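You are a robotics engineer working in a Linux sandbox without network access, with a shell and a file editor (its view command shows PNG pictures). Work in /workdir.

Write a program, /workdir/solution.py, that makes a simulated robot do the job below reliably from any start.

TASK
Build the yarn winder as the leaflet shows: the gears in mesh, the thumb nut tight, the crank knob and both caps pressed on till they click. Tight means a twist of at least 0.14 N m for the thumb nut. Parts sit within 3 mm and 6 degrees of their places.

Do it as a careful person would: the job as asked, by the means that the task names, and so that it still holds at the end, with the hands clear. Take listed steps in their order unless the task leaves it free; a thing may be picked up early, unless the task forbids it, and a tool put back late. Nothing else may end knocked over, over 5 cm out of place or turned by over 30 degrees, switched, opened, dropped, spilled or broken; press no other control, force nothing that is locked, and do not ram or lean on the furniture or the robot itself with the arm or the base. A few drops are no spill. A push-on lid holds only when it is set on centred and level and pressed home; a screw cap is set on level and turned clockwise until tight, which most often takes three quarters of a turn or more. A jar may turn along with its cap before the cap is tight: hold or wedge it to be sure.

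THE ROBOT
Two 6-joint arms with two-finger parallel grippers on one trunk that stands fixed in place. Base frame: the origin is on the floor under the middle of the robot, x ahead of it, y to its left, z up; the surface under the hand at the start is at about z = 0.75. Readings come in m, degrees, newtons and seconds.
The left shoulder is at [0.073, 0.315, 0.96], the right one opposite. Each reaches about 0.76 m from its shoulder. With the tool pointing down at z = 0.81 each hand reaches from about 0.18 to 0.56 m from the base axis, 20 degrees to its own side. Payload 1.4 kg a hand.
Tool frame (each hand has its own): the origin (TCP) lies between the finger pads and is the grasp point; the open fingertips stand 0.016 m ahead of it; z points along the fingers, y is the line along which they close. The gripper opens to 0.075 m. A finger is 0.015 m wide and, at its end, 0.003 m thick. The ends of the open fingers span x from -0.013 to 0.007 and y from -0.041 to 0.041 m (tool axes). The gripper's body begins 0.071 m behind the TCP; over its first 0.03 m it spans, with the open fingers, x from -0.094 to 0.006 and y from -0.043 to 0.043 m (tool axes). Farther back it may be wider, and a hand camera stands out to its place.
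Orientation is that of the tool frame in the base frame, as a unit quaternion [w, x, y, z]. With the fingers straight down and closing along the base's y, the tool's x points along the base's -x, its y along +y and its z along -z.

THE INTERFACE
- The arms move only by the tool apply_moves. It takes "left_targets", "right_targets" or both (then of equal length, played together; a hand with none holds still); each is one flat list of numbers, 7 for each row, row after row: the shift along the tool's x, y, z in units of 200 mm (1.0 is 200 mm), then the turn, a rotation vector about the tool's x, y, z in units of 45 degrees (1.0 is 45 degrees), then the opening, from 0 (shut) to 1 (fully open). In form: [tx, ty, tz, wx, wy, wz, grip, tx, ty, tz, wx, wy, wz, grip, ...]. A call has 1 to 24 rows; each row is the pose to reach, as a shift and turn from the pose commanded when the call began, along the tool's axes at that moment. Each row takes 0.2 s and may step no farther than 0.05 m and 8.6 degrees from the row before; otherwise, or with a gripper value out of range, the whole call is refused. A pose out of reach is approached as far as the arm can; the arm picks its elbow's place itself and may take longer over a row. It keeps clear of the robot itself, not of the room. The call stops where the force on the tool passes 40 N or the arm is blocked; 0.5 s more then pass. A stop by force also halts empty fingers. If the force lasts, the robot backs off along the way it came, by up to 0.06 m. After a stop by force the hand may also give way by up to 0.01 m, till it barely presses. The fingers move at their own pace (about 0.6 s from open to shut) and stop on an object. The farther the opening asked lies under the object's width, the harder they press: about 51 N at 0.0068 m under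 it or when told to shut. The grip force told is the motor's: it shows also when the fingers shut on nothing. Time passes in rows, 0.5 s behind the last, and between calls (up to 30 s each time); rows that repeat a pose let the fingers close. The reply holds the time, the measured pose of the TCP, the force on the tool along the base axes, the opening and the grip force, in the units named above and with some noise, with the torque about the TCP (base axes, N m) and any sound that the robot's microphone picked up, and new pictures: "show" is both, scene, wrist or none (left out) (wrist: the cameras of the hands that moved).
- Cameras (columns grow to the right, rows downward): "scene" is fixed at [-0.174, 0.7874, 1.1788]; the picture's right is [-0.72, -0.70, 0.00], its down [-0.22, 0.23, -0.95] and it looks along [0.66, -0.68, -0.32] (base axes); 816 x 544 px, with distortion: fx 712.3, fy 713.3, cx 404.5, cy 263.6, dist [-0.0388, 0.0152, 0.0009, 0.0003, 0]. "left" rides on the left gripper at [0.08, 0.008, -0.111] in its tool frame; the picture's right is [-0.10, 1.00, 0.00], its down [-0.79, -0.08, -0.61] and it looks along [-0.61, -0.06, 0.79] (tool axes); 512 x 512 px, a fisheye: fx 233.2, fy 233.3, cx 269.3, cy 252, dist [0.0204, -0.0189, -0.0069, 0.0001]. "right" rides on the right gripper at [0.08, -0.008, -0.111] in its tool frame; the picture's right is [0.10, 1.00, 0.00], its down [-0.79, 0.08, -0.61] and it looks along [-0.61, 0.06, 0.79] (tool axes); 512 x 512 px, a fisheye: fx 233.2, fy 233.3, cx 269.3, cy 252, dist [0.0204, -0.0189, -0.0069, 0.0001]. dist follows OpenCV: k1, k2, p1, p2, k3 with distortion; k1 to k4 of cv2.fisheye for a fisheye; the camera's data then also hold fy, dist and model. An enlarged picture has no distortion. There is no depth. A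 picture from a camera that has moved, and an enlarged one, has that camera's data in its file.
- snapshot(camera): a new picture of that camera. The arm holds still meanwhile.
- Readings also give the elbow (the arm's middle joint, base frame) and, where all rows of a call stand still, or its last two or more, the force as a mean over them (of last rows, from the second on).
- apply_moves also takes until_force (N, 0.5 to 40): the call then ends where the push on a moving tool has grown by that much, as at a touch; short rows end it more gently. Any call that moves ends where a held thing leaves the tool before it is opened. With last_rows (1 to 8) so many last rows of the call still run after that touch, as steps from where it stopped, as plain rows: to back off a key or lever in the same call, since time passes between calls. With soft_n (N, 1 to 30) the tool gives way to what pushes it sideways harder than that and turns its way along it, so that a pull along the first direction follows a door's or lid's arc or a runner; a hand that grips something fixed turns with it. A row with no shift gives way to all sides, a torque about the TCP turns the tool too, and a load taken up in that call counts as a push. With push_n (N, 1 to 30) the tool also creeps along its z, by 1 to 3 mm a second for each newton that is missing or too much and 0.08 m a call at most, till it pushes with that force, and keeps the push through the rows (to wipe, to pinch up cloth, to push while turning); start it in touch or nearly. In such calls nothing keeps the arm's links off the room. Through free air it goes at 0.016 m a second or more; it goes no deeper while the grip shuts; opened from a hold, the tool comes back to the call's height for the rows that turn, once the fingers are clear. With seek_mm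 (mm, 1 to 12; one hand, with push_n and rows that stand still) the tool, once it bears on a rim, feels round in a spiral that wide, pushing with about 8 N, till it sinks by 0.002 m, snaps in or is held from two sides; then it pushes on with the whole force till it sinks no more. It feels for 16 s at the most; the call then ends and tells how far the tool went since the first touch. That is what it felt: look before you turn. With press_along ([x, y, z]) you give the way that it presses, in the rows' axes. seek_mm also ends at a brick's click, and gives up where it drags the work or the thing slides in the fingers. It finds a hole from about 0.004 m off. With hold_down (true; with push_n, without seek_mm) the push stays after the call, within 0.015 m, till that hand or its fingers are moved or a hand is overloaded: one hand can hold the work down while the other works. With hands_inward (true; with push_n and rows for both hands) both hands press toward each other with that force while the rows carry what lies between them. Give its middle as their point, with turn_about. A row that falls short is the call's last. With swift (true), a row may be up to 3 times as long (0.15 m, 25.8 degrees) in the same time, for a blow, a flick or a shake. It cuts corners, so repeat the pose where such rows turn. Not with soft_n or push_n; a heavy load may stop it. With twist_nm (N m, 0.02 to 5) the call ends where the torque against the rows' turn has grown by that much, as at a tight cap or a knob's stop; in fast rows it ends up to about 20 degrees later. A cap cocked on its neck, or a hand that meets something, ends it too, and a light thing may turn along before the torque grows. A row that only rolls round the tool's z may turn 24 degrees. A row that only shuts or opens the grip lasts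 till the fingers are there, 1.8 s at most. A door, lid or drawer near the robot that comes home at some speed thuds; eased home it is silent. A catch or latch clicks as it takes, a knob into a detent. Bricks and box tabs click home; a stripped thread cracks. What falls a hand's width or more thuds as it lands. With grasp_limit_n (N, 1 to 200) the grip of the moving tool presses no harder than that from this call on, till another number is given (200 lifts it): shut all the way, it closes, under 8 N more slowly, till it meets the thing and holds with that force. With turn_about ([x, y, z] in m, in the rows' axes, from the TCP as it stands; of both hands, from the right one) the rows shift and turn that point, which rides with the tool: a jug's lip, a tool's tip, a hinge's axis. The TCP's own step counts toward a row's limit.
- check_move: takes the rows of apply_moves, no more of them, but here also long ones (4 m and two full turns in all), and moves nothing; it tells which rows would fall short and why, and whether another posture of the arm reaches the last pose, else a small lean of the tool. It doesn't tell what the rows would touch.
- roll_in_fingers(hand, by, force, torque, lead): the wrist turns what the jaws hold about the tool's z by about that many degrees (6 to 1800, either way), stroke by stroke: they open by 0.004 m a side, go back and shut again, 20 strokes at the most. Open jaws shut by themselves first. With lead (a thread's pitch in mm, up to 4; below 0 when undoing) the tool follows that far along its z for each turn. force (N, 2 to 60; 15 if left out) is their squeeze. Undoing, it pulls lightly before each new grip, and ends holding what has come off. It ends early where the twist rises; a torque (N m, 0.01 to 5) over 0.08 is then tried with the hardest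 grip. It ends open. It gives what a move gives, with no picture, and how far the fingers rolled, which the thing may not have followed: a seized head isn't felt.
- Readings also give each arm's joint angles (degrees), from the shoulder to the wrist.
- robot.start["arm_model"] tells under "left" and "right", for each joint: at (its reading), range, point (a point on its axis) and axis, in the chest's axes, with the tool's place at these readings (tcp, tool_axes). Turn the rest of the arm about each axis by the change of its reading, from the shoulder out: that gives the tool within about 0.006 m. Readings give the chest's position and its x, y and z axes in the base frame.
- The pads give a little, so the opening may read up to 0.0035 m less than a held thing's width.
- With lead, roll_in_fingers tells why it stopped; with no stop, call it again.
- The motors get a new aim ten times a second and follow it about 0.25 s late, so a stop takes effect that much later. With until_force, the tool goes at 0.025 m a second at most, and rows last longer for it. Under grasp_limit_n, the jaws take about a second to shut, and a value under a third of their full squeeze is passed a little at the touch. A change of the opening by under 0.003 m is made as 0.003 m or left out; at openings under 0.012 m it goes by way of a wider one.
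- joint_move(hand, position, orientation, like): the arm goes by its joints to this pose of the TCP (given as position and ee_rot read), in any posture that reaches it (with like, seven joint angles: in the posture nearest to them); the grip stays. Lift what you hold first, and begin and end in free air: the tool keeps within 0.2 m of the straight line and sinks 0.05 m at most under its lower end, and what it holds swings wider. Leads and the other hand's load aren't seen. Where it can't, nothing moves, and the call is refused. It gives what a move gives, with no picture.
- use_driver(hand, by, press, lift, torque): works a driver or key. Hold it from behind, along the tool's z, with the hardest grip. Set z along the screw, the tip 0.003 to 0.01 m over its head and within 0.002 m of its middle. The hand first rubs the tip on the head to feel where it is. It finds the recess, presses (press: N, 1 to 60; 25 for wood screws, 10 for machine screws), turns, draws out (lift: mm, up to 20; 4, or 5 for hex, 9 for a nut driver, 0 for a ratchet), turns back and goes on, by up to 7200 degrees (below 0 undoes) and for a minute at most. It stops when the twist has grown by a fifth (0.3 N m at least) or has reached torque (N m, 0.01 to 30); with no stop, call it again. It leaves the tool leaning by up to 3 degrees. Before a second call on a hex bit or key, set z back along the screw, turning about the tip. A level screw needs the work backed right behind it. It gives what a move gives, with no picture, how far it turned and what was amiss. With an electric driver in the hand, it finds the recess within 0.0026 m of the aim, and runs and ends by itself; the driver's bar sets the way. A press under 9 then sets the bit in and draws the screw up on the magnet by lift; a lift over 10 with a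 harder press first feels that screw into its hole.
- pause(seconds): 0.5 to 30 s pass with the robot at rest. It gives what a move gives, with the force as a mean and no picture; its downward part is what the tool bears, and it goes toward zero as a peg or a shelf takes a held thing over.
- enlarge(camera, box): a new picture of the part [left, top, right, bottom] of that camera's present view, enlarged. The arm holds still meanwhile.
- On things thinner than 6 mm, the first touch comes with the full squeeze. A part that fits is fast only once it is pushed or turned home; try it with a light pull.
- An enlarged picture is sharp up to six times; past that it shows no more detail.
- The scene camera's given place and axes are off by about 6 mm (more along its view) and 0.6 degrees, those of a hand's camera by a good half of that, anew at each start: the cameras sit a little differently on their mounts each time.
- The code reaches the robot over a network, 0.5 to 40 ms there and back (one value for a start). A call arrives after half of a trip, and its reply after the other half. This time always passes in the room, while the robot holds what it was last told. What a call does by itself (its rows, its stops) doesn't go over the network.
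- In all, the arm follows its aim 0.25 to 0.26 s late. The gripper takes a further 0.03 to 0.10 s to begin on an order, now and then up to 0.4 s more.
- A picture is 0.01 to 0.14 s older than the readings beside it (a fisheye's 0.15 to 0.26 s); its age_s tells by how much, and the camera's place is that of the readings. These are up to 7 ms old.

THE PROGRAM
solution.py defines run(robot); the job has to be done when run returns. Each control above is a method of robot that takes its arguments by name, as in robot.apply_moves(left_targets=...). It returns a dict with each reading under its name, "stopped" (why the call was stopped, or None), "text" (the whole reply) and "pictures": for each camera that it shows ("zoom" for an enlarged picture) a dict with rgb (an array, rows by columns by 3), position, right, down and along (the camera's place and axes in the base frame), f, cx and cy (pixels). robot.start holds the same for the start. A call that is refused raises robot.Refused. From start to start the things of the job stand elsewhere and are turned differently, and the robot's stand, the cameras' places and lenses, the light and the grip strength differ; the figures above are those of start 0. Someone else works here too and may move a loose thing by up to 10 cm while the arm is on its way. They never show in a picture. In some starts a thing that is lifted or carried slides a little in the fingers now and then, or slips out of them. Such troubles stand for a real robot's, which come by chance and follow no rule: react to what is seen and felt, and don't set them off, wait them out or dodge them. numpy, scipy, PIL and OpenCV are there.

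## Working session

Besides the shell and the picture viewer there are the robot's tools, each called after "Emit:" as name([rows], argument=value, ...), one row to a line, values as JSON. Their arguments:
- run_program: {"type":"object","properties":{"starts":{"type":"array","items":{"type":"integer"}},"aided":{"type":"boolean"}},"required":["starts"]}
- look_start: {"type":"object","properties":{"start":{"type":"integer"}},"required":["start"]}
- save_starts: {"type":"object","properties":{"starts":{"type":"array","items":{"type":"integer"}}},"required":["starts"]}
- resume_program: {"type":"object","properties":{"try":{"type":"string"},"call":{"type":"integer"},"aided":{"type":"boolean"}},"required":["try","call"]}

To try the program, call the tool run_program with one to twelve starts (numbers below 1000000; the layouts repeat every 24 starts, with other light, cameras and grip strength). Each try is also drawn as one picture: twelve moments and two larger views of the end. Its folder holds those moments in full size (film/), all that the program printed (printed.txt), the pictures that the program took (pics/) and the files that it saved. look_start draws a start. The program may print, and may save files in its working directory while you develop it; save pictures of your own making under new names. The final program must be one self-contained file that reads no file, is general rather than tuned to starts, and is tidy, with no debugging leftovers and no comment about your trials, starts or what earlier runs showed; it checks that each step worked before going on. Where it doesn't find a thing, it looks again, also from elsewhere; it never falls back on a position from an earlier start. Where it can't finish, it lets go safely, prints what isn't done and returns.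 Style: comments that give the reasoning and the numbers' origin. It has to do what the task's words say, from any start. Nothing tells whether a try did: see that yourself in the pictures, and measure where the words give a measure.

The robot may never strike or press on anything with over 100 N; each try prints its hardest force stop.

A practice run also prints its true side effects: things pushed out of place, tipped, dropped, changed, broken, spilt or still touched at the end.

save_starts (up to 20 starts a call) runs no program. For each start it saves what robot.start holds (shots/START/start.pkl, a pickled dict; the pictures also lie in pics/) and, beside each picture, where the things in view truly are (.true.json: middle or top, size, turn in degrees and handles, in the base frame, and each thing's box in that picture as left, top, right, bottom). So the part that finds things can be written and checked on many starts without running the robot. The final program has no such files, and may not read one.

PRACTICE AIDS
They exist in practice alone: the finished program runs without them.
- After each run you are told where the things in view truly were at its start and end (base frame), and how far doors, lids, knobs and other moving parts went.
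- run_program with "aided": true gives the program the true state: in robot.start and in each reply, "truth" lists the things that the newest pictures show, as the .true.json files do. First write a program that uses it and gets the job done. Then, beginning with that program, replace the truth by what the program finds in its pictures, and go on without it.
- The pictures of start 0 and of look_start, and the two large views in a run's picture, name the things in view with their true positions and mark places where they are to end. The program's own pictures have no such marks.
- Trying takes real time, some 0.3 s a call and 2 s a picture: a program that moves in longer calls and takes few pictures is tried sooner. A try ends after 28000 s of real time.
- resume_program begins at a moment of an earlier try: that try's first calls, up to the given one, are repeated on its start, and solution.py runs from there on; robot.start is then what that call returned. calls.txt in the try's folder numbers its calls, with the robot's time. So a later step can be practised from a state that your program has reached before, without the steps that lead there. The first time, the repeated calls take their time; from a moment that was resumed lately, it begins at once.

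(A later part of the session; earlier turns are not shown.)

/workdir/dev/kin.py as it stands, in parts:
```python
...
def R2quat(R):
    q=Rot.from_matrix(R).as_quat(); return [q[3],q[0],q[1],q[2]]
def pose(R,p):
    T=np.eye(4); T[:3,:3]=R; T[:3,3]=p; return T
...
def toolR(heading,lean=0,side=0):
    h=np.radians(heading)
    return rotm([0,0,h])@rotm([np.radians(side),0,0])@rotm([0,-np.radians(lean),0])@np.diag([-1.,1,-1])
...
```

```bash
cd /workdir; grep -v '^left_\|^right_\|^chest' runs/004_start3/printed.txt | cut -c1-210 | head -64
```

```text
/workdir/runs/004_start3 2
time: 1.2
t 1.2 q [3.2, 29.9, 0.0, 80.1, 69.3, 90.1, 2.6] read-cmd [ 1.2 -2.1  0.8] [ 0.11 -0.8  -0.57] fk-read [-0.5  0.3 -0.2] [-0.05  0.1  -0.02] F [-4.8, -0.1, -0.5] None
1.0111267566680908
mv 0.88 t 2.5 q [3.2, 30.1, 0.0, 79.9, 69.4, 90.1, 2.6] read-cmd [ 1.4 -2.3  0.7] [ 0.11 -0.69 -0.57] fk-read [-0.3  0.5 -0.5] [-0.04  0.09 -0.02] F [-2.2, -0.1, 0.1] None
time: 2.5
left joints allow a turn about the tool's z of: [120.0, -120.0]
mv 1.06 t 3.8 q [2.9, 37.5, 0.0, 68.1, 74.0, 90.1, 2.6] read-cmd [-0.1 -1.2  0.9] [ 0.11 -0.34 -0.23] fk-read [ 0.1 -0.2 -0.2] [-0.03 -0.06 -0.07] F [-5.6, 0.5, -1.2] None
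mv 0.81 t 5.1 q [2.9, 37.4, 0.0, 68.1, 73.9, 90.1, 2.7] read-cmd [ 0.3 -1.2  1. ] [ 0.11 -0.46 -0.23] fk-read [ 0.2 -0.3  0.3] [-0.04 -0.14  0.03] F [-2.3, 0.2, -0.6] None
mv 1.36 t 6.4 q [2.9, 30.9, 0.0, 79.5, 70.1, 90.1, 2.7] read-cmd [-0.2 -0.2 -2.2] [ 0.11  0.46 -0.34] fk-read [-0.2  0.3 -0.3] [0.01 0.04 0.15] F [3.8, -0.1, 0.5] None
mv 0.98 t 7.7 q [2.9, 30.9, 0.0, 79.5, 70.1, 90.1, 2.7] read-cmd [-0.4 -0.2 -2.3] [ 0.11  0.46 -0.34] fk-read [-0.   0.3 -0.2] [0.01 0.04 0.15] F [2.3, 0.7, 0.5] None
mv 1.02 t 9.0 q [-1.3, 30.7, 0.0, 79.6, 70.1, 90.1, -1.2] read-cmd [-0.5 -0.8 -1.9] [0.11 0.46 0.  ] fk-read [0.2 0.2 0.2] [-0.02 -0.05  0.1 ] F [0.2, -1.0, -0.3] None
mv 0.91 t 10.3 q [-1.3, 30.7, 0.0, 79.6, 70.0, 90.1, -1.2] read-cmd [-0.4 -0.9 -1.9] [0.11 0.46 0.11] fk-read [0.5 0.3 0.1] [-0.02 -0.15 -0.01] F [1.0, -0.3, 0.2] None
mv 1.22 t 11.6 q [2.7, 30.7, 0.0, 79.8, 70.0, 90.1, 2.6] read-cmd [-1.3  0.9 -2.4] [ 0.11  0.46 -0.11] fk-read [ 0.1  0.5 -0.1] [0.01 0.04 0.02] F [-2.3, 0.9, -1.0] None
mv 0.85 t 12.9 q [2.7, 30.7, 0.0, 79.8, 69.9, 90.1, 2.6] read-cmd [-1.   0.9 -2.4] [ 0.11  0.46 -0.23] fk-read [ 0.2  0.5 -0.2] [ 0.   -0.06  0.13] F [-1.5, 0.6, -1.0] None
mv 0.96 t 14.2 q [2.7, 31.1, 0.0, 84.7, 63.8, 90.1, 2.6] read-cmd [-0.1  1.2  2.4] [ 0.   -0.34 -0.11] fk-read [0.5 0.2 0.4] [ 0.08 -0.06  0.02] F [-0.2, 0.4, 1.4] None
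mv 0.95 t 15.5 q [2.7, 31.1, 0.0, 84.7, 63.8, 90.1, 2.6] read-cmd [-0.2  1.2  2.4] [ 0.   -0.34 -0.11] fk-read [0.6 0.2 0.4] [ 0.08 -0.06  0.02] F [0.4, -0.3, 0.2] None
mv 1.52 t 16.8 q [2.8, 31.0, 0.0, 80.0, 69.5, 90.1, 2.6] read-cmd [-0.7  0.6 -5.2] [ 0.11  0.46 -0.23] fk-read [ 0.4  0.2 -0.2] [0.01 0.04 0.03] F [-1.3, 0.7, -1.7] None
mv 1.02 t 18.1 q [2.8, 31.0, 0.0, 80.0, 69.5, 90.1, 2.6] read-cmd [-0.4  0.8 -5.3] [ 0.11  0.46 -0.23] fk-read [ 0.1 -0.  -0.1] [0.01 0.04 0.03] F [-0.3, 1.2, -0.4] None
mv 0.51 t 18.8 q [2.8, 31.0, 0.0, 79.4, 69.8, 90.1, 2.6] read-cmd [ 0.3  0.6 -3.2] [ 0.11  0.23 -0.23] fk-read [-0.   0.1  0.2] [-0.01 -0.03  0.03] F [-1.2, 0.1, -0.6] None
mv 0.55 t 19.5 q [2.8, 31.0, 0.0, 79.2, 69.9, 90.1, 2.6] read-cmd [-0.2  0.5 -2.2] [ 0.11  0.11 -0.23] fk-read [-0.   0.2 -0. ] [-0.01 -0.02  0.03] F [-1.6, -0.3, -0.1] None
mv 0.57 t 20.2 q [2.6, 31.1, 0.0, 78.8, 70.2, 90.1, 2.6] read-cmd [-0.6  1.8 -1.1] [0.11 0.   0.  ] fk-read [-0.   0.1 -0. ] [-0.01  0.1   0.  ] F [-7.4, -0.1, -1.7] None
mv 0.49 t 20.9 q [2.6, 31.2, 0.0, 78.3, 70.3, 90.1, 2.6] read-cmd [0.2 1.4 0.2] [ 0.   -0.23  0.  ] fk-read [ 0.   0.4 -0.1] [0.09 0.03 0.  ] F [-8.7, 0.1, -1.5] None
mv 0.93 t 21.6 q [2.8, 31.3, 0.0, 77.8, 70.4, 90.1, 2.7] read-cmd [0.3 0.2 1.1] [ 0.   -0.34 -0.23] fk-read [0.7 0.2 0.3] [ 0.08 -0.16  0.13] F [-2.5, -0.2, -1.4] None
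mv 0.5 t 22.4 q [2.7, 31.7, 0.0, 77.4, 70.5, 90.1, 2.6] read-cmd [1.  0.8 0.9] [ 0.   -0.34 -0.11] fk-read [ 0.2  0.2 -0.4] [ 0.08 -0.06  0.02] F [-2.8, -0.5, -1.2] None
mv 0.44 t 23.1 q [2.8, 31.6, 0.0, 77.6, 70.5, 90.1, 2.6] read-cmd [1.5 0.7 0.5] [ 0.   -0.34 -0.11] fk-read [-0.2 -0.3 -0.1] [ 0.09  0.04 -0.08] F [1.2, -0.4, 1.2] None
mv 0.44 t 23.8 q [2.8, 31.5, 0.0, 78.0, 70.4, 90.1, 2.7] read-cmd [ 0.8  0.1 -0.6] [ 0.11 -0.11 -0.23] fk-read [0.1 0.3 0.1] [-0.02  0.01  0.13] F [8.1, 0.3, 0.5] None
mv 0.47 t 24.5 q [2.8, 31.6, 0.0, 78.3, 70.4, 90.1, 2.7] read-cmd [ 0.6  0.4 -1.8] [ 0.11  0.34 -0.11] fk-read [-0.1  0.1 -0.4] [-0.   -0.04  0.02] F [3.1, 0.6, 0.8] None
mv 0.48 t 25.2 q [2.8, 31.3, 0.0, 78.6, 70.4, 90.1, 2.6] read-cmd [-0.1  0.6 -1.3] [ 0.11  0.34 -0.23] fk-read [ 0.4  0.  -0.2] [-0.   -0.04  0.03] F [3.1, -0.5, 0.5] None
mv 0.46 t 25.9 q [2.8, 31.2, 0.0, 78.8, 70.4, 90.1, 2.6] read-cmd [ 0.4  0.6 -1.2] [ 0.11  0.34 -0.23] fk-read [ 0.   0.1 -0.4] [0.   0.06 0.03] F [1.6, -0.7, 0.6] None
mv 0.46 t 26.6 q [2.7, 30.9, 0.0, 79.4, 70.1, 90.1, 2.6] read-cmd [ 0.1  1.1 -1.9] [ 0.11  0.34 -0.11] fk-read [ 0.   0.3 -0.3] [0.   0.06 0.02] F [2.9, 0.6, 1.2] None
mv 0.85 t 27.3 q [2.7, 30.8, 0.0, 79.4, 70.2, 90.1, 2.6] read-cmd [-0.4  0.1 -1.6] [ 0.11  0.34 -0.11] fk-read [0.2 0.3 0.1] [0.   0.06 0.02] F [1.7, -0.1, 1.3] None
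mv 0.43 t 28.0 q [2.6, 30.8, 0.0, 79.4, 70.2, 90.1, 2.6] read-cmd [-0.5 -0.3 -1.4] [0.11 0.34 0.  ] fk-read [ 0.3  0.3 -0.1] [0.   0.06 0.  ] F [2.5, -0.5, 0.3] None
mv 0.43 t 28.7 q [2.6, 30.8, 0.0, 79.4, 70.2, 90.1, 2.6] read-cmd [-0.5 -0.9 -1.4] [0.11 0.34 0.  ] fk-read [ 0.3 -0.1 -0.1] [0.   0.06 0.  ] F [2.5, -0.6, -0.1] None
mv 0.51 t 29.4 q [2.4, 30.8, 0.0, 79.6, 70.0, 90.1, 2.4] read-cmd [-0.5 -0.6 -2.6] [0.11 0.34 0.  ] fk-read [0.3 0.  0.2] [0.   0.06 0.  ] F [1.6, -0.4, 0.2] None
mv 0.55 t 30.1 q [2.2, 30.8, 0.0, 79.6, 70.0, 90.1, 2.3] read-cmd [-0.5 -0.4 -2.6] [0.11 0.46 0.  ] fk-read [0.3 0.2 0.2] [ 0.   -0.06  0.1 ] F [3.4, -0.4, 0.1] None
mv 0.51 t 30.8 q [2.0, 30.8, 0.0, 79.6, 70.0, 90.1, 2.1] read-cmd [-0.4 -0.3 -2.6] [0.11 0.46 0.11] fk-read [0.3 0.5 0.2] [-0.   -0.06 -0.01] F [2.7, -0.8, 0.8] None
mv 0.53 t 31.5 q [2.2, 30.8, 0.0, 79.6, 70.0, 90.1, 2.2] read-cmd [-0.5 -0.2 -2.3] [ 0.11  0.34 -0.11] fk-read [ 0.3  0.  -0.1] [0.   0.06 0.12] F [3.7, 0.0, 1.0] None
mv 0.61 t 32.2 q [2.2, 30.6, 0.0, 79.7, 70.0, 90.1, 2.1] read-cmd [-1.   0.6 -1.8] [ 0.11  0.34 -0.11] fk-read [0.5 0.3 0.2] [-0.   -0.04  0.02] F [2.7, 0.6, 0.1] None
mv 0.88 t 32.9 q [2.4, 30.6, 0.0, 79.8, 70.0, 90.1, 2.3] read-cmd [-0.9  0.4 -2. ] [ 0.11  0.34 -0.11] fk-read [-0.1  0.1  0.1] [0.   0.06 0.02] F [3.3, -0.5, 0.0] None
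mv 0.49 t 33.6 q [2.5, 30.7, 0.0, 79.7, 70.1, 90.1, 2.4] read-cmd [-1.2  0.6 -2.1] [ 0.11  0.46 -0.11] fk-read [0.1 0.2 0. ] [0.01 0.04 0.02] F [1.3, 0.1, 0.1] None
mv 0.51 t 34.4 q [2.6, 30.6, 0.0, 79.7, 70.0, 90.1, 2.5] read-cmd [-1.1  0.7 -1.9] [ 0.11  0.34 -0.11] fk-read [0.5 0.4 0.3] [-0.   -0.04  0.02] F [2.0, 0.9, -0.2] None
mv 0.51 t 35.1 q [2.8, 30.6, 0.0, 79.7, 70.0, 90.1, 2.6] read-cmd [-0.9  0.8 -2. ] [ 0.11  0.34 -0.11] fk-read [ 0.2 -0.   0.4] [-0.   -0.04 -0.08] F [1.0, 0.1, 0.0] None
mv 0.51 t 35.8 q [2.8, 30.6, 0.0, 79.7, 70.1, 90.1, 2.6] read-cmd [-1.   0.9 -2.9] [ 0.11  0.46 -0.11] fk-read [-0.1 -0.1  0.4] [ 0.   -0.06 -0.08] F [-0.1, 0.6, -0.3] None
mv 0.54 t 36.5 q [2.8, 30.7, 0.0, 79.6, 70.1, 90.1, 2.7] read-cmd [-0.6  0.5 -3.8] [ 0.11  0.34 -0.11] fk-read [-0.1  0.2  0.1] [0.   0.06 0.02] F [-2.4, 1.1, -0.5] None
mv 0.51 t 37.2 q [2.8, 30.6, 0.0, 79.6, 70.2, 90.1, 2.6] read-cmd [-1.1  0.9 -4.1] [ 0.11  0.34 -0.11] fk-read [ 0.1 -0.1  0.1] [ 0.    0.06 -0.08] F [0.4, 0.4, -0.8] None
mv 0.49 t 37.9 q [2.8, 30.6, 0.0, 79.3, 70.4, 90.1, 2.6] read-cmd [-0.7  0.9 -4. ] [ 0.11  0.34 -0.11] fk-read [ 0.2 -0.1  0.2] [-0.   -0.04 -0.08] F [0.0, -0.2, -0.6] None
mv 0.9 t 38.6 q [2.7, 30.6, 0.0, 78.9, 70.7, 90.1, 2.6] read-cmd [-0.2  1.3 -3.5] [ 0.11  0.34 -0.11] fk-read [0.4 0.1 0.4] [-0.01 -0.14  0.02] F [-0.9, 0.7, -0.8] None
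mv 0.51 t 39.3 q [2.7, 30.6, 0.0, 78.7, 70.9, 90.1, 2.6] read-cmd [-0.1  1.2 -3.3] [ 0.11  0.34 -0.11] fk-read [0.3 0.2 0. ] [-0.01 -0.14  0.02] F [-2.2, 0.2, -2.4] None
mv 0.72 t 40.0 q [2.7, 30.6, 0.0, 78.7, 70.8, 90.1, 2.6] read-cmd [ 0.4  1.  -2.4] [ 0.11  0.11 -0.11] fk-read [0.3 0.3 0.1] [-0.01 -0.02  0.02] F [2.1, 0.0, -0.2] None
mv 0.52 t 40.7 q [2.8, 30.6, 0.0, 78.8, 70.8, 90.1, 2.6] read-cmd [ 0.4  0.9 -1.6] [ 0.11  0.11 -0.11] fk-read [-0.2 -0.2 -0.1] [-0.01  0.08 -0.08] F [2.0, 0.0, -0.2] None
mv 0.57 t 41.5 q [2.8, 30.6, 0.0, 78.9, 70.6, 90.1, 2.6] read-cmd [ 0.2  0.7 -1.4] [ 0.11  0.23 -0.11] fk-read [0.3 0.  0.2] [-0.01 -0.13 -0.08] F [1.8, 0.6, 2.0] None
mv 0.49 t 42.2 q [2.8, 30.6, 0.0, 78.9, 70.6, 90.1, 2.6] read-cmd [-0.1  0.9 -0.4] [ 0.11  0.23 -0.11] fk-read [ 0.6 -0.2  0.2] [-0.01 -0.13 -0.08] F [2.5, -0.7, 0.5] None
mv 0.54 t 42.9 q [2.7, 30.6, 0.0, 79.2, 70.5, 90.1, 2.6] read-cmd [-0.1  1.3 -0.3] [ 0.11  0.23 -0.11] fk-read [-0.3  0.1 -0.1] [-0.    0.07  0.02] F [1.7, -0.8, 1.0] None
mv 0.86 t 43.6 q [2.7, 30.6, 0.0, 79.2, 70.4, 90.1, 2.6] read-cmd [0.2 0.9 0.6] [ 0.11  0.23 -0.11] fk-read [-0.2  0.5 -0.1] [-0.01 -0.03  0.02] F [0.4, 0.0, 1.1] None
mv 0.98 t 45.0 q [6.8, 31.0, 0.0, 78.6, 71.1, 99.6, 6.7] read-cmd [0.6 0.1 2. ] [-0.24 -0.32 -0.26] fk-read [-0.1 -0.2  0.3] [-0.14 -0.09  0.07] F [4.2, -0.4, 1.3] None
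mv 0.93 t 46.3 q [3.1, 30.8, 0.0, 79.4, 70.2, 90.3, 3.1] read-cmd [-0.4 -0.9 -1.7] [0.34 0.34 0.11] fk-read [ 0.1 -0.   0.2] [-0.02  0.04 -0.11] F [-0.9, 0.0, -1.5] None
mv 0.85 t 47.6 q [2.8, 40.8, 0.0, 65.1, 83.8, 89.6, 2.7] read-cmd [ 0.2 -0.5  0.9] [ 0.11 -0.36 -0.01] fk-read [ 0.  -0.3  0.1] [-0.05  0.07 -0.06] F [-3.8, -0.4, -0.6] None
mv 1.01 t 49.0 q [2.8, 30.9, 0.0, 79.3, 70.2, 89.9, 2.8] read-cmd [ 0.   0.2 -1.5] [-0.11  0.34  0.  ] fk-read [ 0.1 -0.2 -0.2] [0.03 0.06 0.  ] F [4.0, -0.3, 0.7] None
mv 1.43 t 50.2 q [0.6, 30.0, 0.0, 80.7, 69.6, 89.9, 20.2] read-cmd [-0.2  0.5 -1.7] [-0.17  0.32 -0.55] fk-read [-0.1  0.3 -0.2] [ 0.08 -0.01  0.15] F [2.4, -0.2, -0.2] None
mv 0.91 t 51.5 q [2.6, 30.2, 0.0, 79.7, 69.9, 89.9, 3.2] read-cmd [0.1 0.8 0.5] [-0.11 -0.23  0.46] fk-read [-0.   0.2  0.2] [0.   0.04 0.15] F [2.0, 0.9, 0.1] None
mv 2.89 t 52.9 q [2.7, 30.3, 0.0, 79.6, 70.0, 89.9, 3.2] read-cmd [0.  0.6 0.5] [-0.11 -0.11  0.46] fk-read [ 0.  -0.3  0.1] [0.01 0.02 0.05] F [-0.2, 0.6, -0.4] None
time: 52.9
left joints allow a turn about the tool's z of: [120.0, -120.0]
```

```bash
cd /workdir; ls runs/004_start3/pics; python3 - <<'E'
from PIL import Image
import glob
fs=sorted(glob.glob('/workdir/runs/004_start3/pics/*.png'))[3:]
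print(fs)
im=Image.new('RGB',(1536,1088))
x=0
for f in fs:
    i=Image.open(f)
    if 'scene' in f: im.paste(i,(0,540))
    else: im.paste(i,(x,0)); x+=512
im.save('/workdir/m0.png')
E
```

```text
000_left.json
000_left.png
000_right.json
000_right.png
000_scene.json
000_scene.png
066_left.json
066_left.png
066_scene.json
066_scene.png
067_zoom.json
067_zoom.png
068_left.json
068_left.png
['/workdir/runs/004_start3/pics/066_left.png', '/workdir/runs/004_start3/pics/066_scene.png', '/workdir/runs/004_start3/pics/067_zoom.png', '/workdir/runs/004_start3/pics/068_left.png']
```

View /workdir/m0.png

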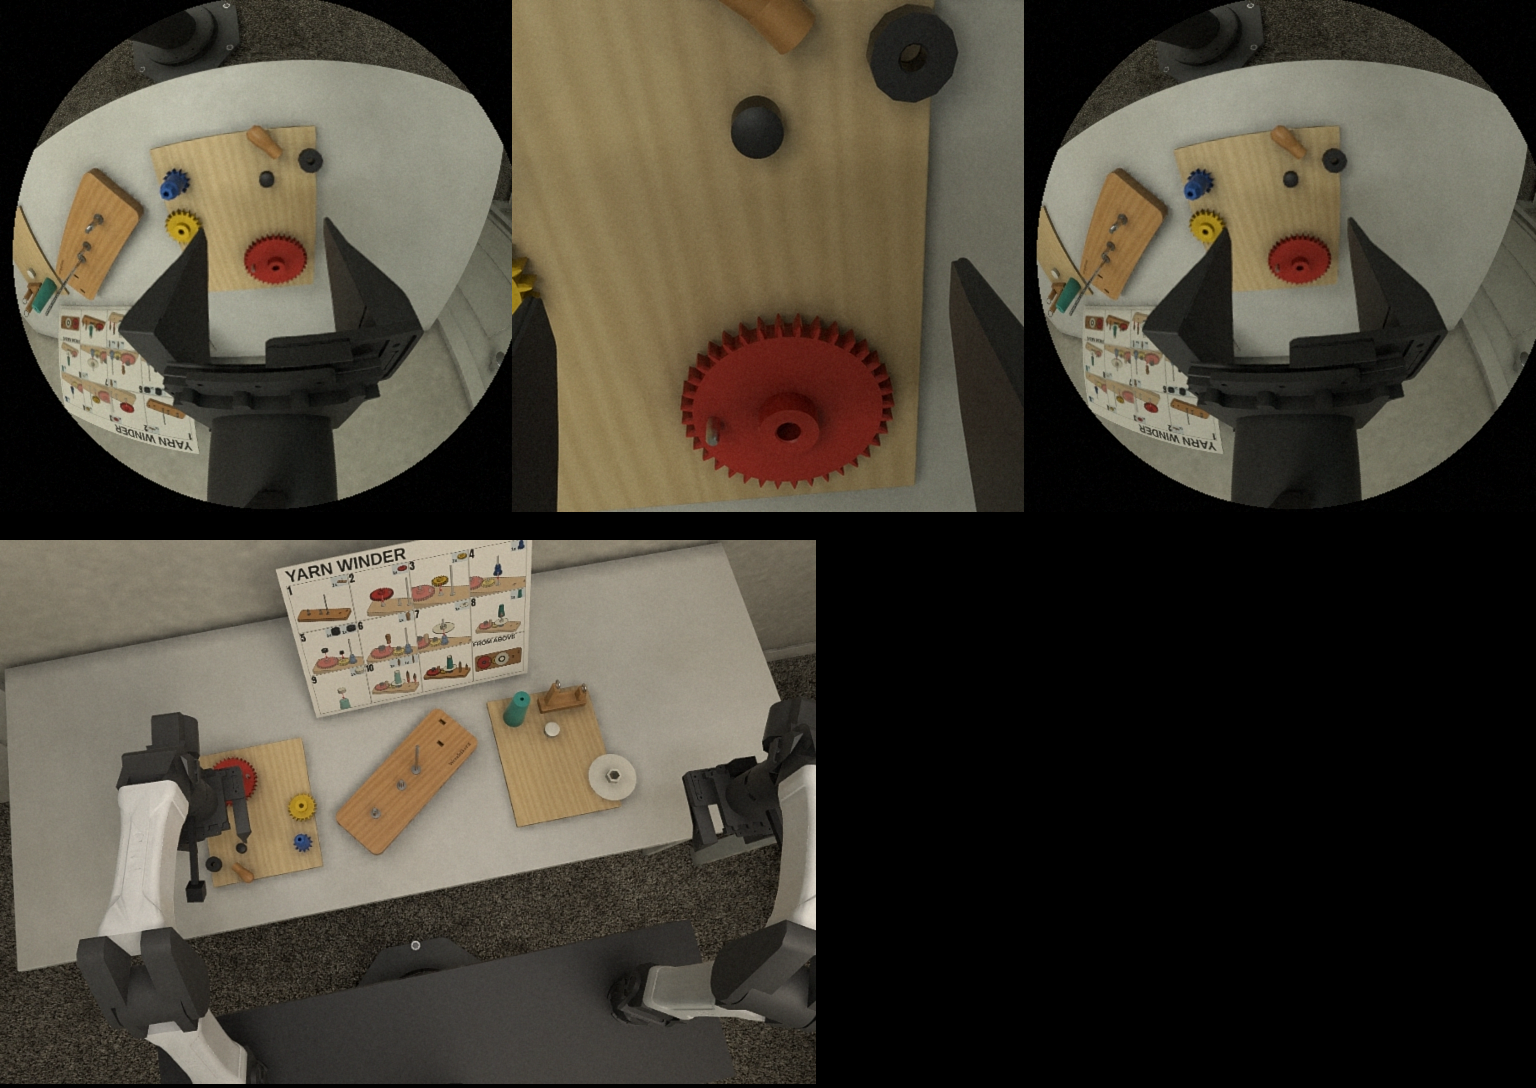

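```bash
cd /workdir; cat > dev/cam.py <<'E'
import numpy as np, cv2
from kin import *
def camT(p): return pose(np.array([p['right'],p['down'],p['along']]).T,p['position'])
def camTn(p):
    T=camT(p); u,_,vt=np.linalg.svd(T[:3,:3]); T[:3,:3]=u@vt; return T
def projc(p,X):
    X=np.asarray(X,float); m=p.get('model')
    if m=='fisheye':
        r=np.hypot(X[...,0],X[...,1])+1e-12; t=np.arctan2(r,X[...,2]); k=p['dist']; t2=t*t
        s=t*(1+t2*(k[0]+t2*(k[1]+t2*(k[2]+t2*k[3]))))/r; x=X[...,0]*s;y=X[...,1]*s
    else:
        x=X[...,0]/X[...,2];y=X[...,1]/X[...,2]
        if m=='radial':
            k=p['dist'];r2=x*x+y*y;g=1+r2*(k[0]+r2*(k[1]+r2*k[4]))
            x,y=x*g+2*k[2]*x*y+k[3]*(r2+2*x*x),y*g+k[2]*(r2+2*y*y)+2*k[3]*x*y
    return np.stack([p['f']*x+p['cx'],p.get('fy',p['f'])*y+p['cy']],-1)
def proj(p,X,T=None):
    T=camTn(p) if T is None else T
    return projc(p,(np.asarray(X,float)-T[:3,3])@T[:3,:3])
E
cat > solution.py <<'E'
import sys,os,time,pickle
sys.path.insert(0,'/workdir/dev')
from kin import *
from cam import *
def run(robot):
    s=robot.start; log=[]
    tr={}
    import json
    for c in ['scene','left','right']:
        for t in json.load(open(f'/workdir/shots/3/pics/000_{c}.true.json'))['things']: tr[t['name']]=t
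    def go(h,p,hd,lean=0,side=0):
        T=pose(toolR(hd,lean,side),p)
        try: r=robot.joint_move(hand=h,position=list(map(float,T[:3,3])),orientation=list(map(float,R2quat(T[:3,:3]))))
        except robot.Refused as e: print('refused',p,hd,lean,e); return None
        r=robot.pause(seconds=0.5)
        pic=robot.snapshot(camera=h)['pictures'][h]
        log.append(dict(hand=h,r=r,pic=pic,zooms={})); return pic
    def zoom(h,pic,name,X,rad):
        u=proj(pic,X); w=max(43,233*rad/np.linalg.norm(np.array(X)-pic['position']))
        b=[u[0]-w,u[1]-w,u[0]+w,u[1]+w]
        try: z=robot.enlarge(camera=h,box=[int(np.clip(x,0,511)) for x in b])['pictures']['zoom']; z['box']=b; log[-1]['zooms'][name]=z
        except robot.Refused as e: print(name,e)
    b=tr['yarn winder base']; c=np.array(b['centre']); a=np.radians(b['yaw'])
    def B(x,y,z): return [c[0]+x*np.cos(a)-y*np.sin(a),c[1]+x*np.sin(a)+y*np.cos(a),z]
    for p,hd,lean,names in [([.42,.28,.83],0,0,['crank knob','axle cap','thumb nut']),([.46,.29,.81],0,35,['crank knob','axle cap','thumb nut']),([.53,.29,.82],0,15,['large gear']),([.57,.29,.83],0,35,['large gear']),([.47,.17,.84],-15,5,['medium gear','small gear']),([.47,.19,.85],-15,45,['medium gear','small gear'])]:
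        go('left',[p[0],p[1],.92],hd,lean)
        pic=go('left',p,hd,lean)
        if pic is None: continue
        for n in names: zoom('left',pic,n,tr[n]['centre'],max(tr[n]['size'])*0.6+0.012)
    go('left',[.42,.2,.97],-20,10)
    for p,hd,lean,side in [([.42,.05,.96],-35,10,0),([.44,.05,.86],-40,15,0),([.46,.06,.83],-40,35,0),([.46,.0,.96],-40,25,0),([.5,-.05,.96],-40,35,0),([.45,.05,.96],0,20,0),([.42,.05,.96],-80,0,0),([.42,.05,.96],-120,0,0),([.42,.08,.96],40,0,0),([.42,.05,.96],-35,10,20),([.42,.05,.96],-35,10,-20),([.35,.12,.96],-35,0,0),([.45,.08,1.03],-35,40,0)]:
        pic=go('left',p,hd,lean,side)
        if pic is None: continue
        zoom('left',pic,'base',B(0,0,.78),0.17)
        if p[2]<.9:
            zoom('left',pic,'ax1',B(-.09,0,.785),0.03); zoom('left',pic,'ax2',B(-.0,0,.785),0.04); zoom('left',pic,'top',B(.02,0,.9),0.03)
    go('left',[.3,.4,.97],0,0)
    for p,hd,lean,names in [([.46,-.40,.83],0,5,['yarn plate']),([.48,-.40,.83],0,35,['yarn plate']),([.52,-.34,.84],0,15,['cone cap','tall yarn guide','short yarn guide','winding cone']),([.54,-.33,.83],0,45,['cone cap','tall yarn guide','short yarn guide','winding cone']),([.59,-.27,.9],0,25,['winding cone','tall yarn guide'])]:
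        go('right',[p[0],p[1],.93],hd,lean)
        pic=go('right',p,hd,lean)
        if pic is None: continue
        for n in names: zoom('right',pic,n,tr[n]['centre'],max(tr[n]['size'])*0.6+0.012)
    go('right',[.5,-.2,.97],20,25)
    for p,hd,lean,side in [([.54,-.14,.86],20,30,0),([.5,-.12,.96],25,20,0),([.45,-.05,.96],35,20,0),([.45,-.1,.96],-10,20,0),([.45,-.1,.96],90,0,0),([.42,-.1,.96],30,10,20),([.42,-.1,.96],30,10,-20)]:
        pic=go('right',p,hd,lean,side)
        if pic is None: continue
        zoom('right',pic,'base',B(0,0,.78),0.17)
        if p[2]<.9: zoom('right',pic,'slots',B(.11,0.015,.77),0.04)
    pickle.dump((s,log),open('log.pkl','wb'))
E
```

```text
(no output)
```

Emit:
run_program(starts=[3])

```text
start 3: the program ran to its end; ended at 89 s after 180 calls; force stops 0; side effects: none; picture: runs/005_start3/film.png
truly, at the start (base frame, m): yarn winder base middle [0.506, -0.036, 0.827], turned -53.0 degrees; large gear middle [0.567, 0.285, 0.77], turned -90.0 degrees; medium gear middle [0.493, 0.164, 0.767], turned -87.0 degrees; small gear middle [0.427, 0.173, 0.779], turned 89.0 degrees; yarn plate middle [0.439, -0.412, 0.766], turned 43.0 degrees; winding cone middle [0.592, -0.26, 0.8], turned -36.0 degrees; tall yarn guide middle [0.602, -0.326, 0.814], turned -90.0 degrees; short yarn guide middle [0.602, -0.386, 0.794], turned -90.0 degrees; thumb nut middle [0.419, 0.336, 0.765], turned 3.0 degrees; axle cap middle [0.439, 0.284, 0.764], turned -9.0 degrees; crank knob middle [0.393, 0.286, 0.768], turned 40.0 degrees; cone cap middle [0.55, -0.323, 0.764], turned -158.0 degrees; cone board middle [0.507, -0.316, 0.762], turned -90.0 degrees; gear board middle [0.505, 0.245, 0.754], turned -90.0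 degrees
truly, at the end (base frame, m): yarn winder base middle [0.506, -0.036, 0.827], turned -53.0 degrees; large gear middle [0.567, 0.285, 0.77], turned -90.0 degrees; medium gear middle [0.493, 0.164, 0.767], turned -87.0 degrees; small gear middle [0.427, 0.173, 0.779], turned 89.0 degrees; yarn plate middle [0.439, -0.412, 0.766], turned 43.0 degrees; winding cone middle [0.593, -0.26, 0.8], turned -34.0 degrees; tall yarn guide middle [0.602, -0.326, 0.814], turned -90.0 degrees; short yarn guide middle [0.602, -0.386, 0.794], turned -90.0 degrees; thumb nut middle [0.419, 0.336, 0.765], turned 3.0 degrees; axle cap middle [0.439, 0.284, 0.764], turned -9.0 degrees; crank knob middle [0.393, 0.286, 0.768], turned 40.0 degrees; cone cap middle [0.55, -0.323, 0.764], turned -158.0 degrees; cone board middle [0.507, -0.316, 0.762], turned -90.0 degrees; gear board middle [0.505, 0.245, 0.754], turned -90.0 degrees; yarn winder leaflet middle [0.766, -0.096, 0.883], turned -88.0 degrees
refused [0.42, 0.05, 0.96] -80 0 it found no way there; nothing moved
refused [0.45, -0.1, 0.96] 90 0 it found no way there; nothing moved
```

```bash
cd /workdir; cat > dev/mont.py <<'E'
from PIL import Image, ImageDraw
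import numpy as np
def mont(ims,fn='/workdir/m0.png',cols=4,size=400,labels=None,gamma=1.0):
    rows=(len(ims)+cols-1)//cols
    M=Image.new('RGB',(cols*size,rows*size))
    for i,a in enumerate(ims):
        if isinstance(a,str): a=np.array(Image.open(a).convert('RGB'))
        if gamma!=1: a=(255*(a/255.)**gamma).astype(np.uint8)
        im=Image.fromarray(a); s=size/max(im.size); im=im.resize((int(im.size[0]*s),int(im.size[1]*s)),Image.LANCZOS)
        if labels: ImageDraw.Draw(im).text((3,3),str(labels[i]),fill=(255,255,0))
        M.paste(im,((i%cols)*size,(i//cols)*size))
    M.save(fn)
E
python3 - <<'E'
import sys; sys.path.insert(0,'dev')
from mont import *
import pickle
s,log=pickle.load(open('runs/005_start3/log.pkl','rb'))
L=[(i,n,z['rgb'][::-1,::-1]) for i,l in enumerate(log) for n,z in l['zooms'].items() if n!='base']
print(len(L))
mont([l[2] for l in L[:16]],'m0.png',labels=[l[:2] for l in L[:16]],gamma=.75)
mont([l[2] for l in L[16:32]],'m1.png',labels=[l[:2] for l in L[16:32]],gamma=.75)
E
```

```text
31
```

View /workdir/m0.png

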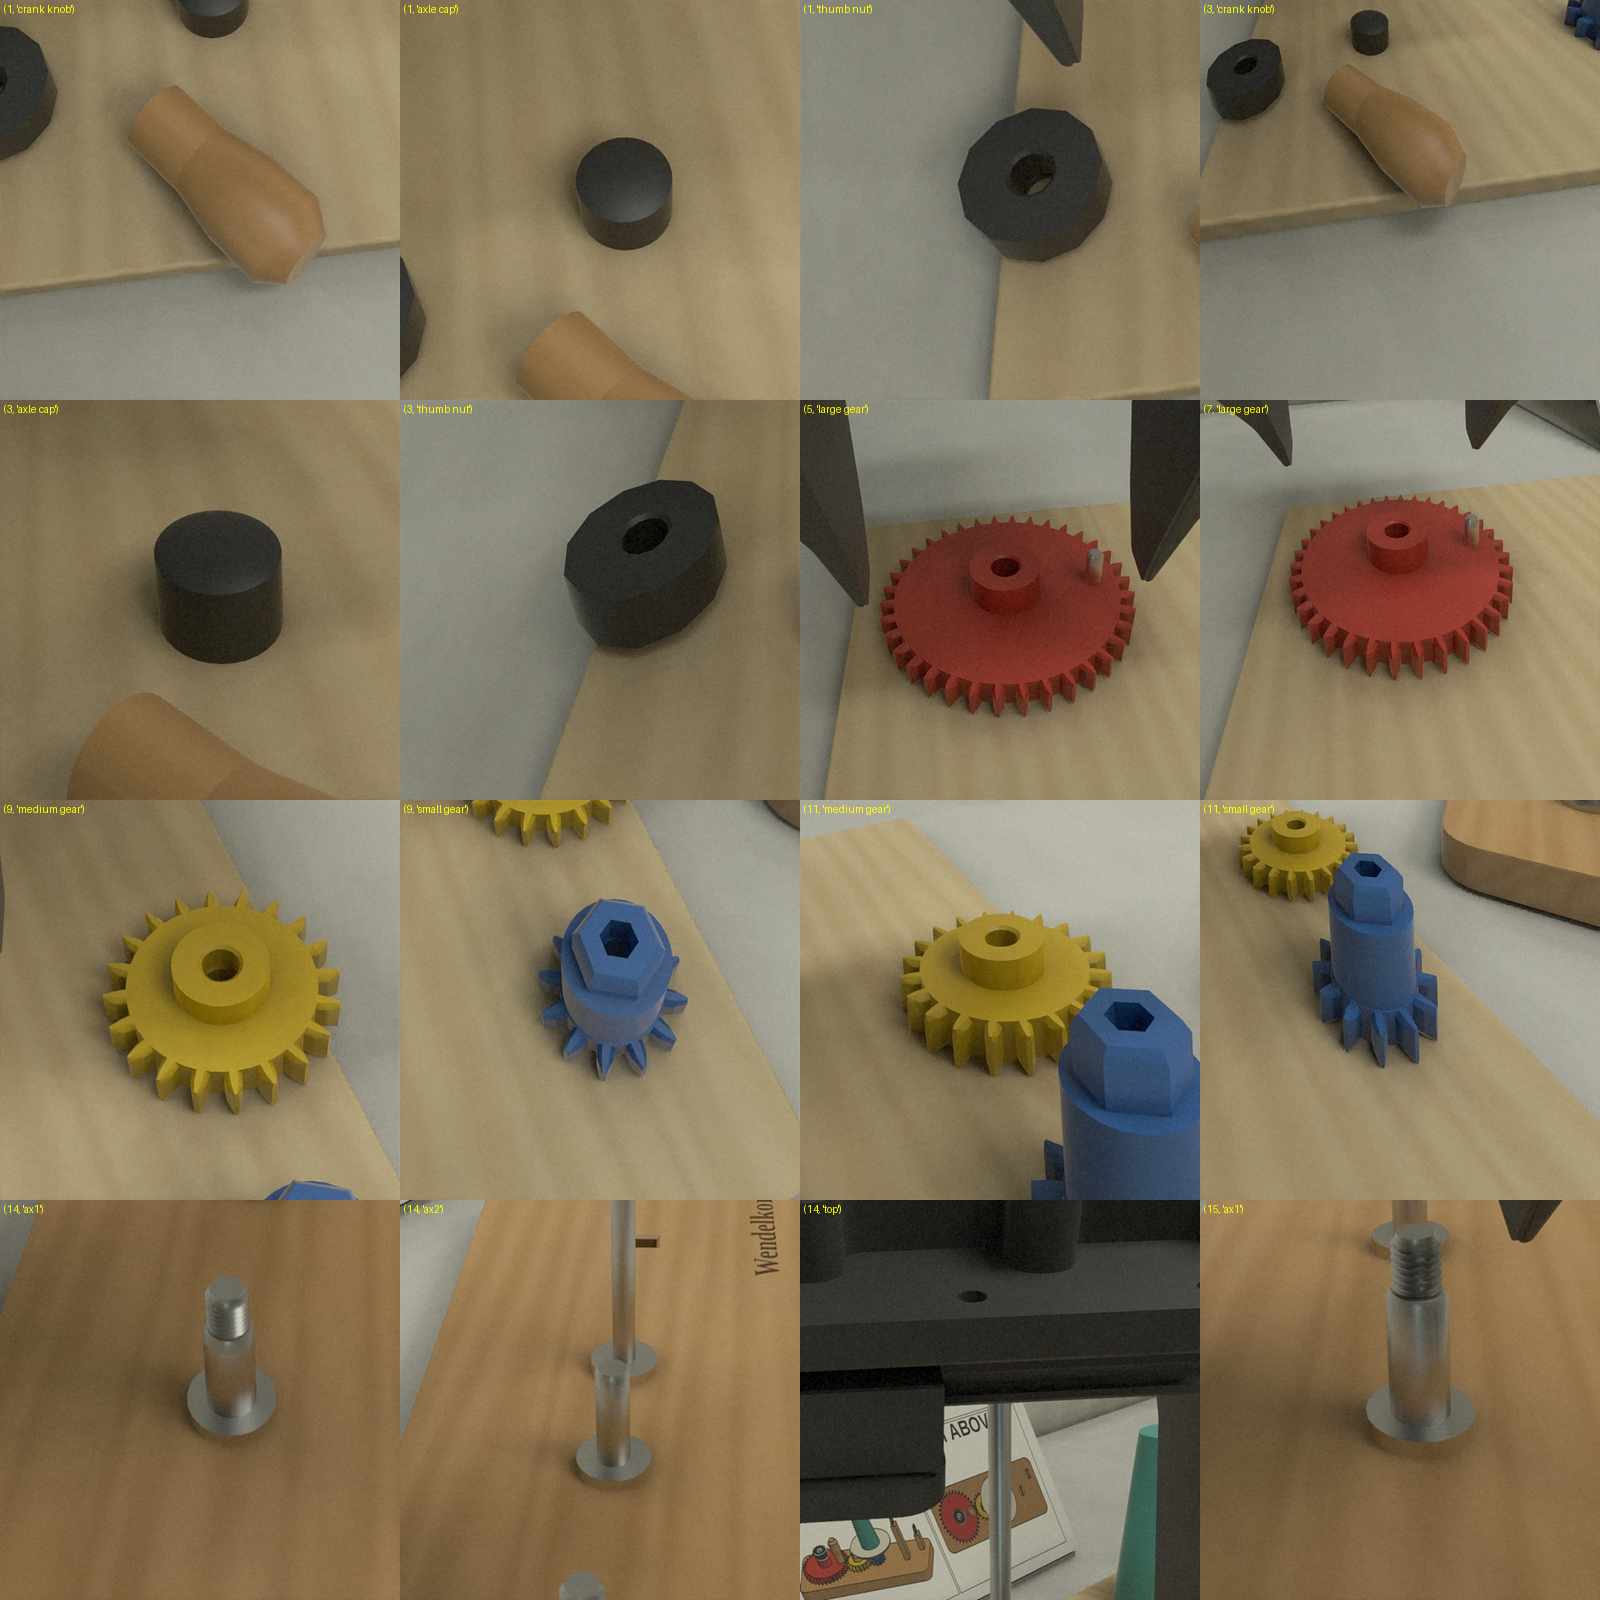

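View /workdir/m1.png

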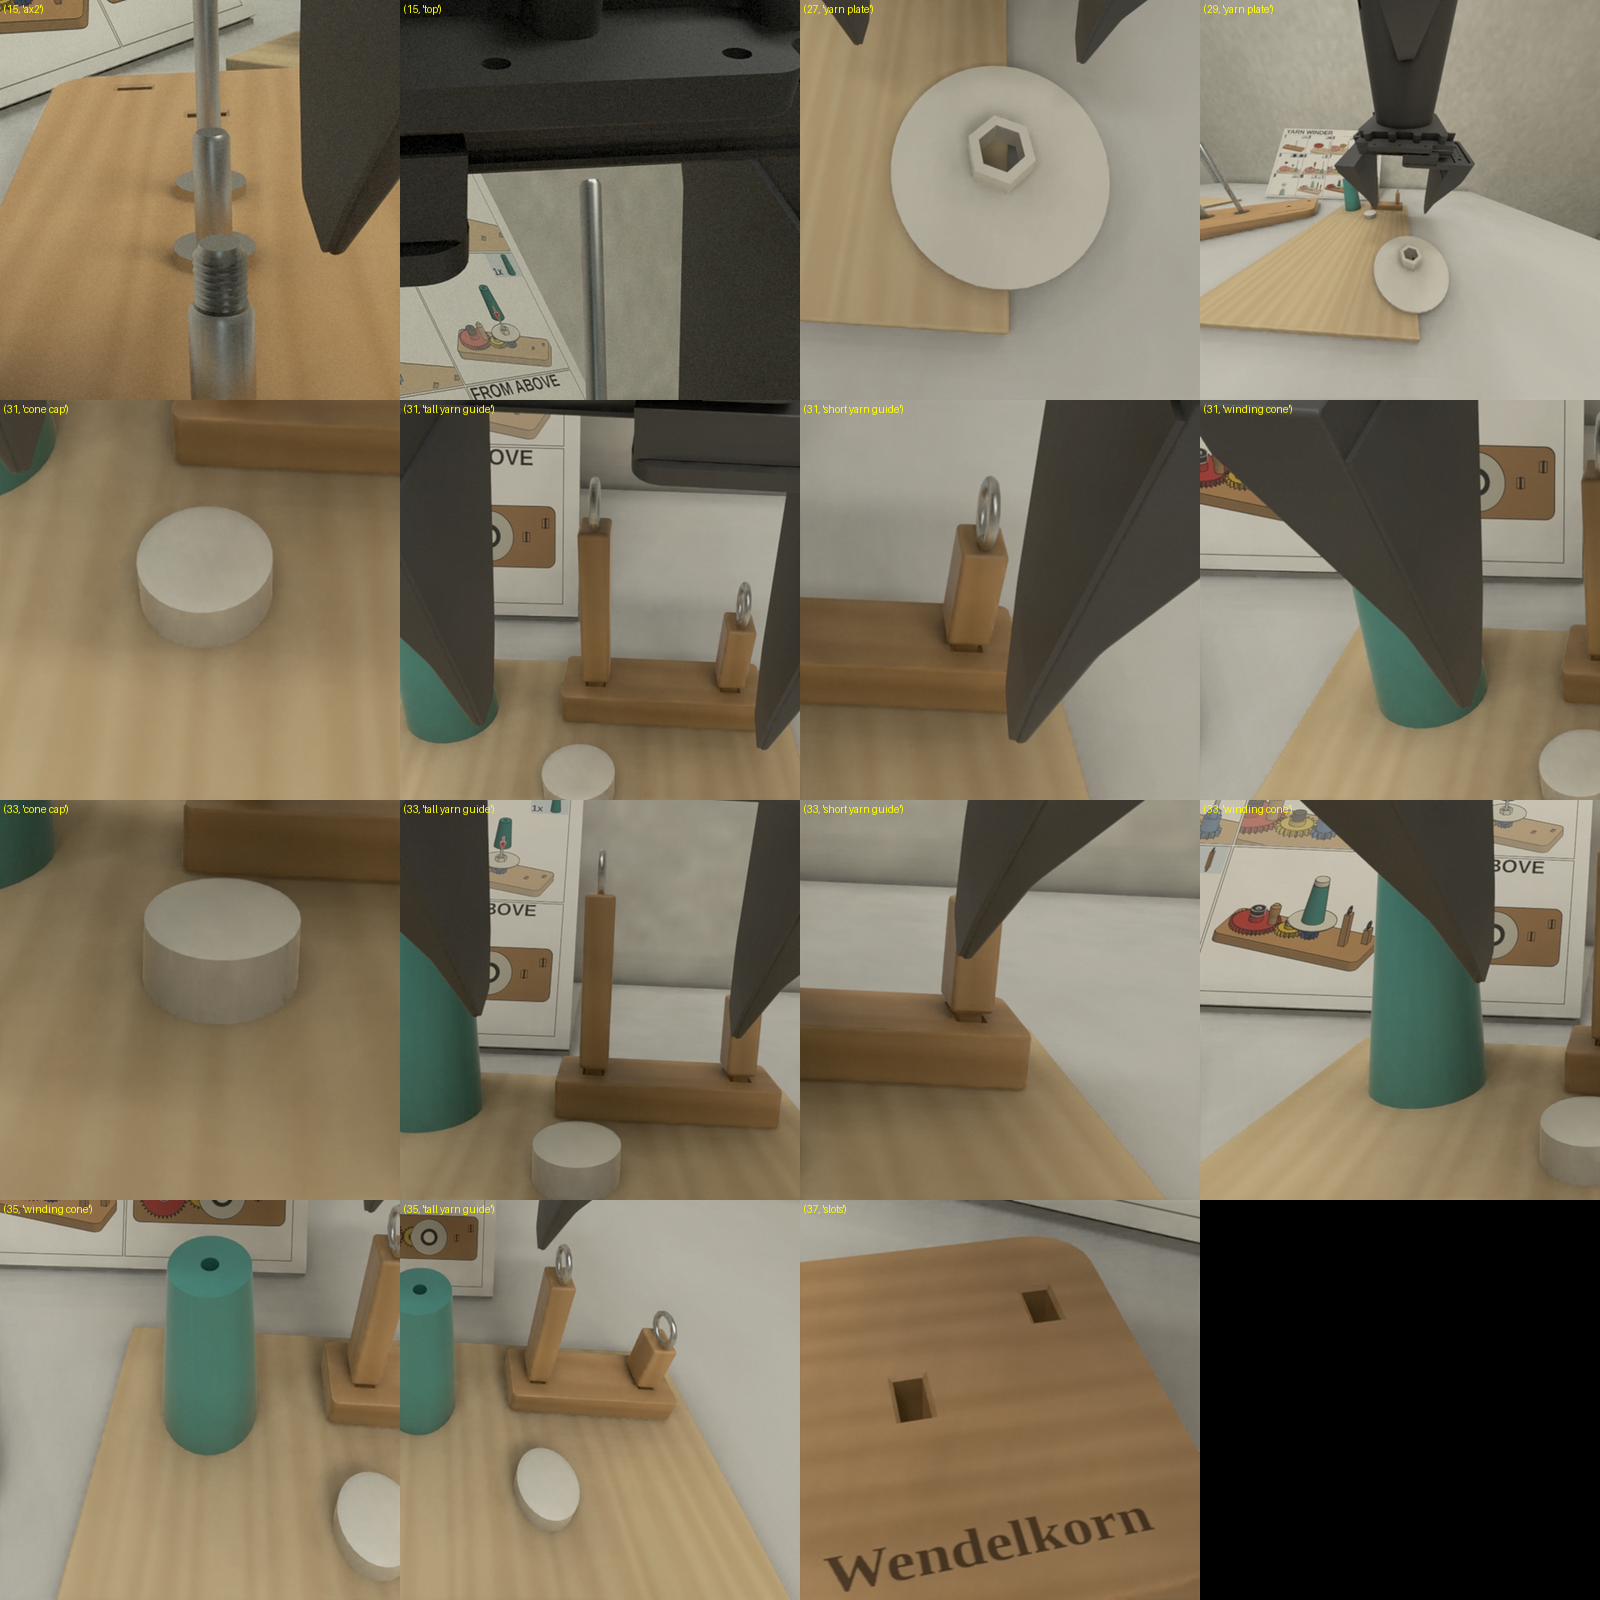

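```bash
cd /workdir; python3 - <<'E'
import sys; sys.path.insert(0,'dev')
from mont import *
import pickle
s,log=pickle.load(open('runs/005_start3/log.pkl','rb'))
L=[(i,n,z['rgb'][::-1,::-1]) for i,l in enumerate(log) for n,z in l['zooms'].items() if n=='base']
print(len(L), [(i,z['f'],z['rgb'].shape) for i,l in enumerate(log) for n,z in l['zooms'].items() if n=='base'])
mont([l[2] for l in L[:16]],'m0.png',labels=[l[:2] for l in L[:16]],gamma=.85)
mont([f'shots/{i}/pics/000_scene.png' for i in range(6,24)],'m1.png',cols=4,size=400)
from PIL import Image
im=Image.new('RGB',(1632,272*5))
for i in range(6,24): im.paste(Image.open(f'shots/{i}/pics/000_scene.png').resize((408,272)),(((i-6)%4)*408,((i-6)//4)*272))
im.save('m1.png')
E
```

```text
18 [(13, 410.9, (512, 512, 3)), (14, 279.4, (512, 512, 3)), (15, 161.3, (512, 512, 3)), (16, 119.4, (512, 512, 3)), (17, 119.4, (512, 512, 3)), (18, 203.4, (512, 512, 3)), (19, 210.9, (512, 512, 3)), (20, 213.0, (512, 512, 3)), (21, 385.1, (512, 512, 3)), (22, 395.3, (512, 512, 3)), (23, 528.1, (512, 512, 3)), (24, 196.3, (512, 512, 3)), (37, 119.4, (512, 512, 3)), (38, 194.6, (512, 512, 3)), (39, 169.7, (512, 512, 3)), (40, 194.1, (512, 512, 3)), (41, 362.0, (512, 512, 3)), (42, 372.9, (512, 512, 3))]
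```

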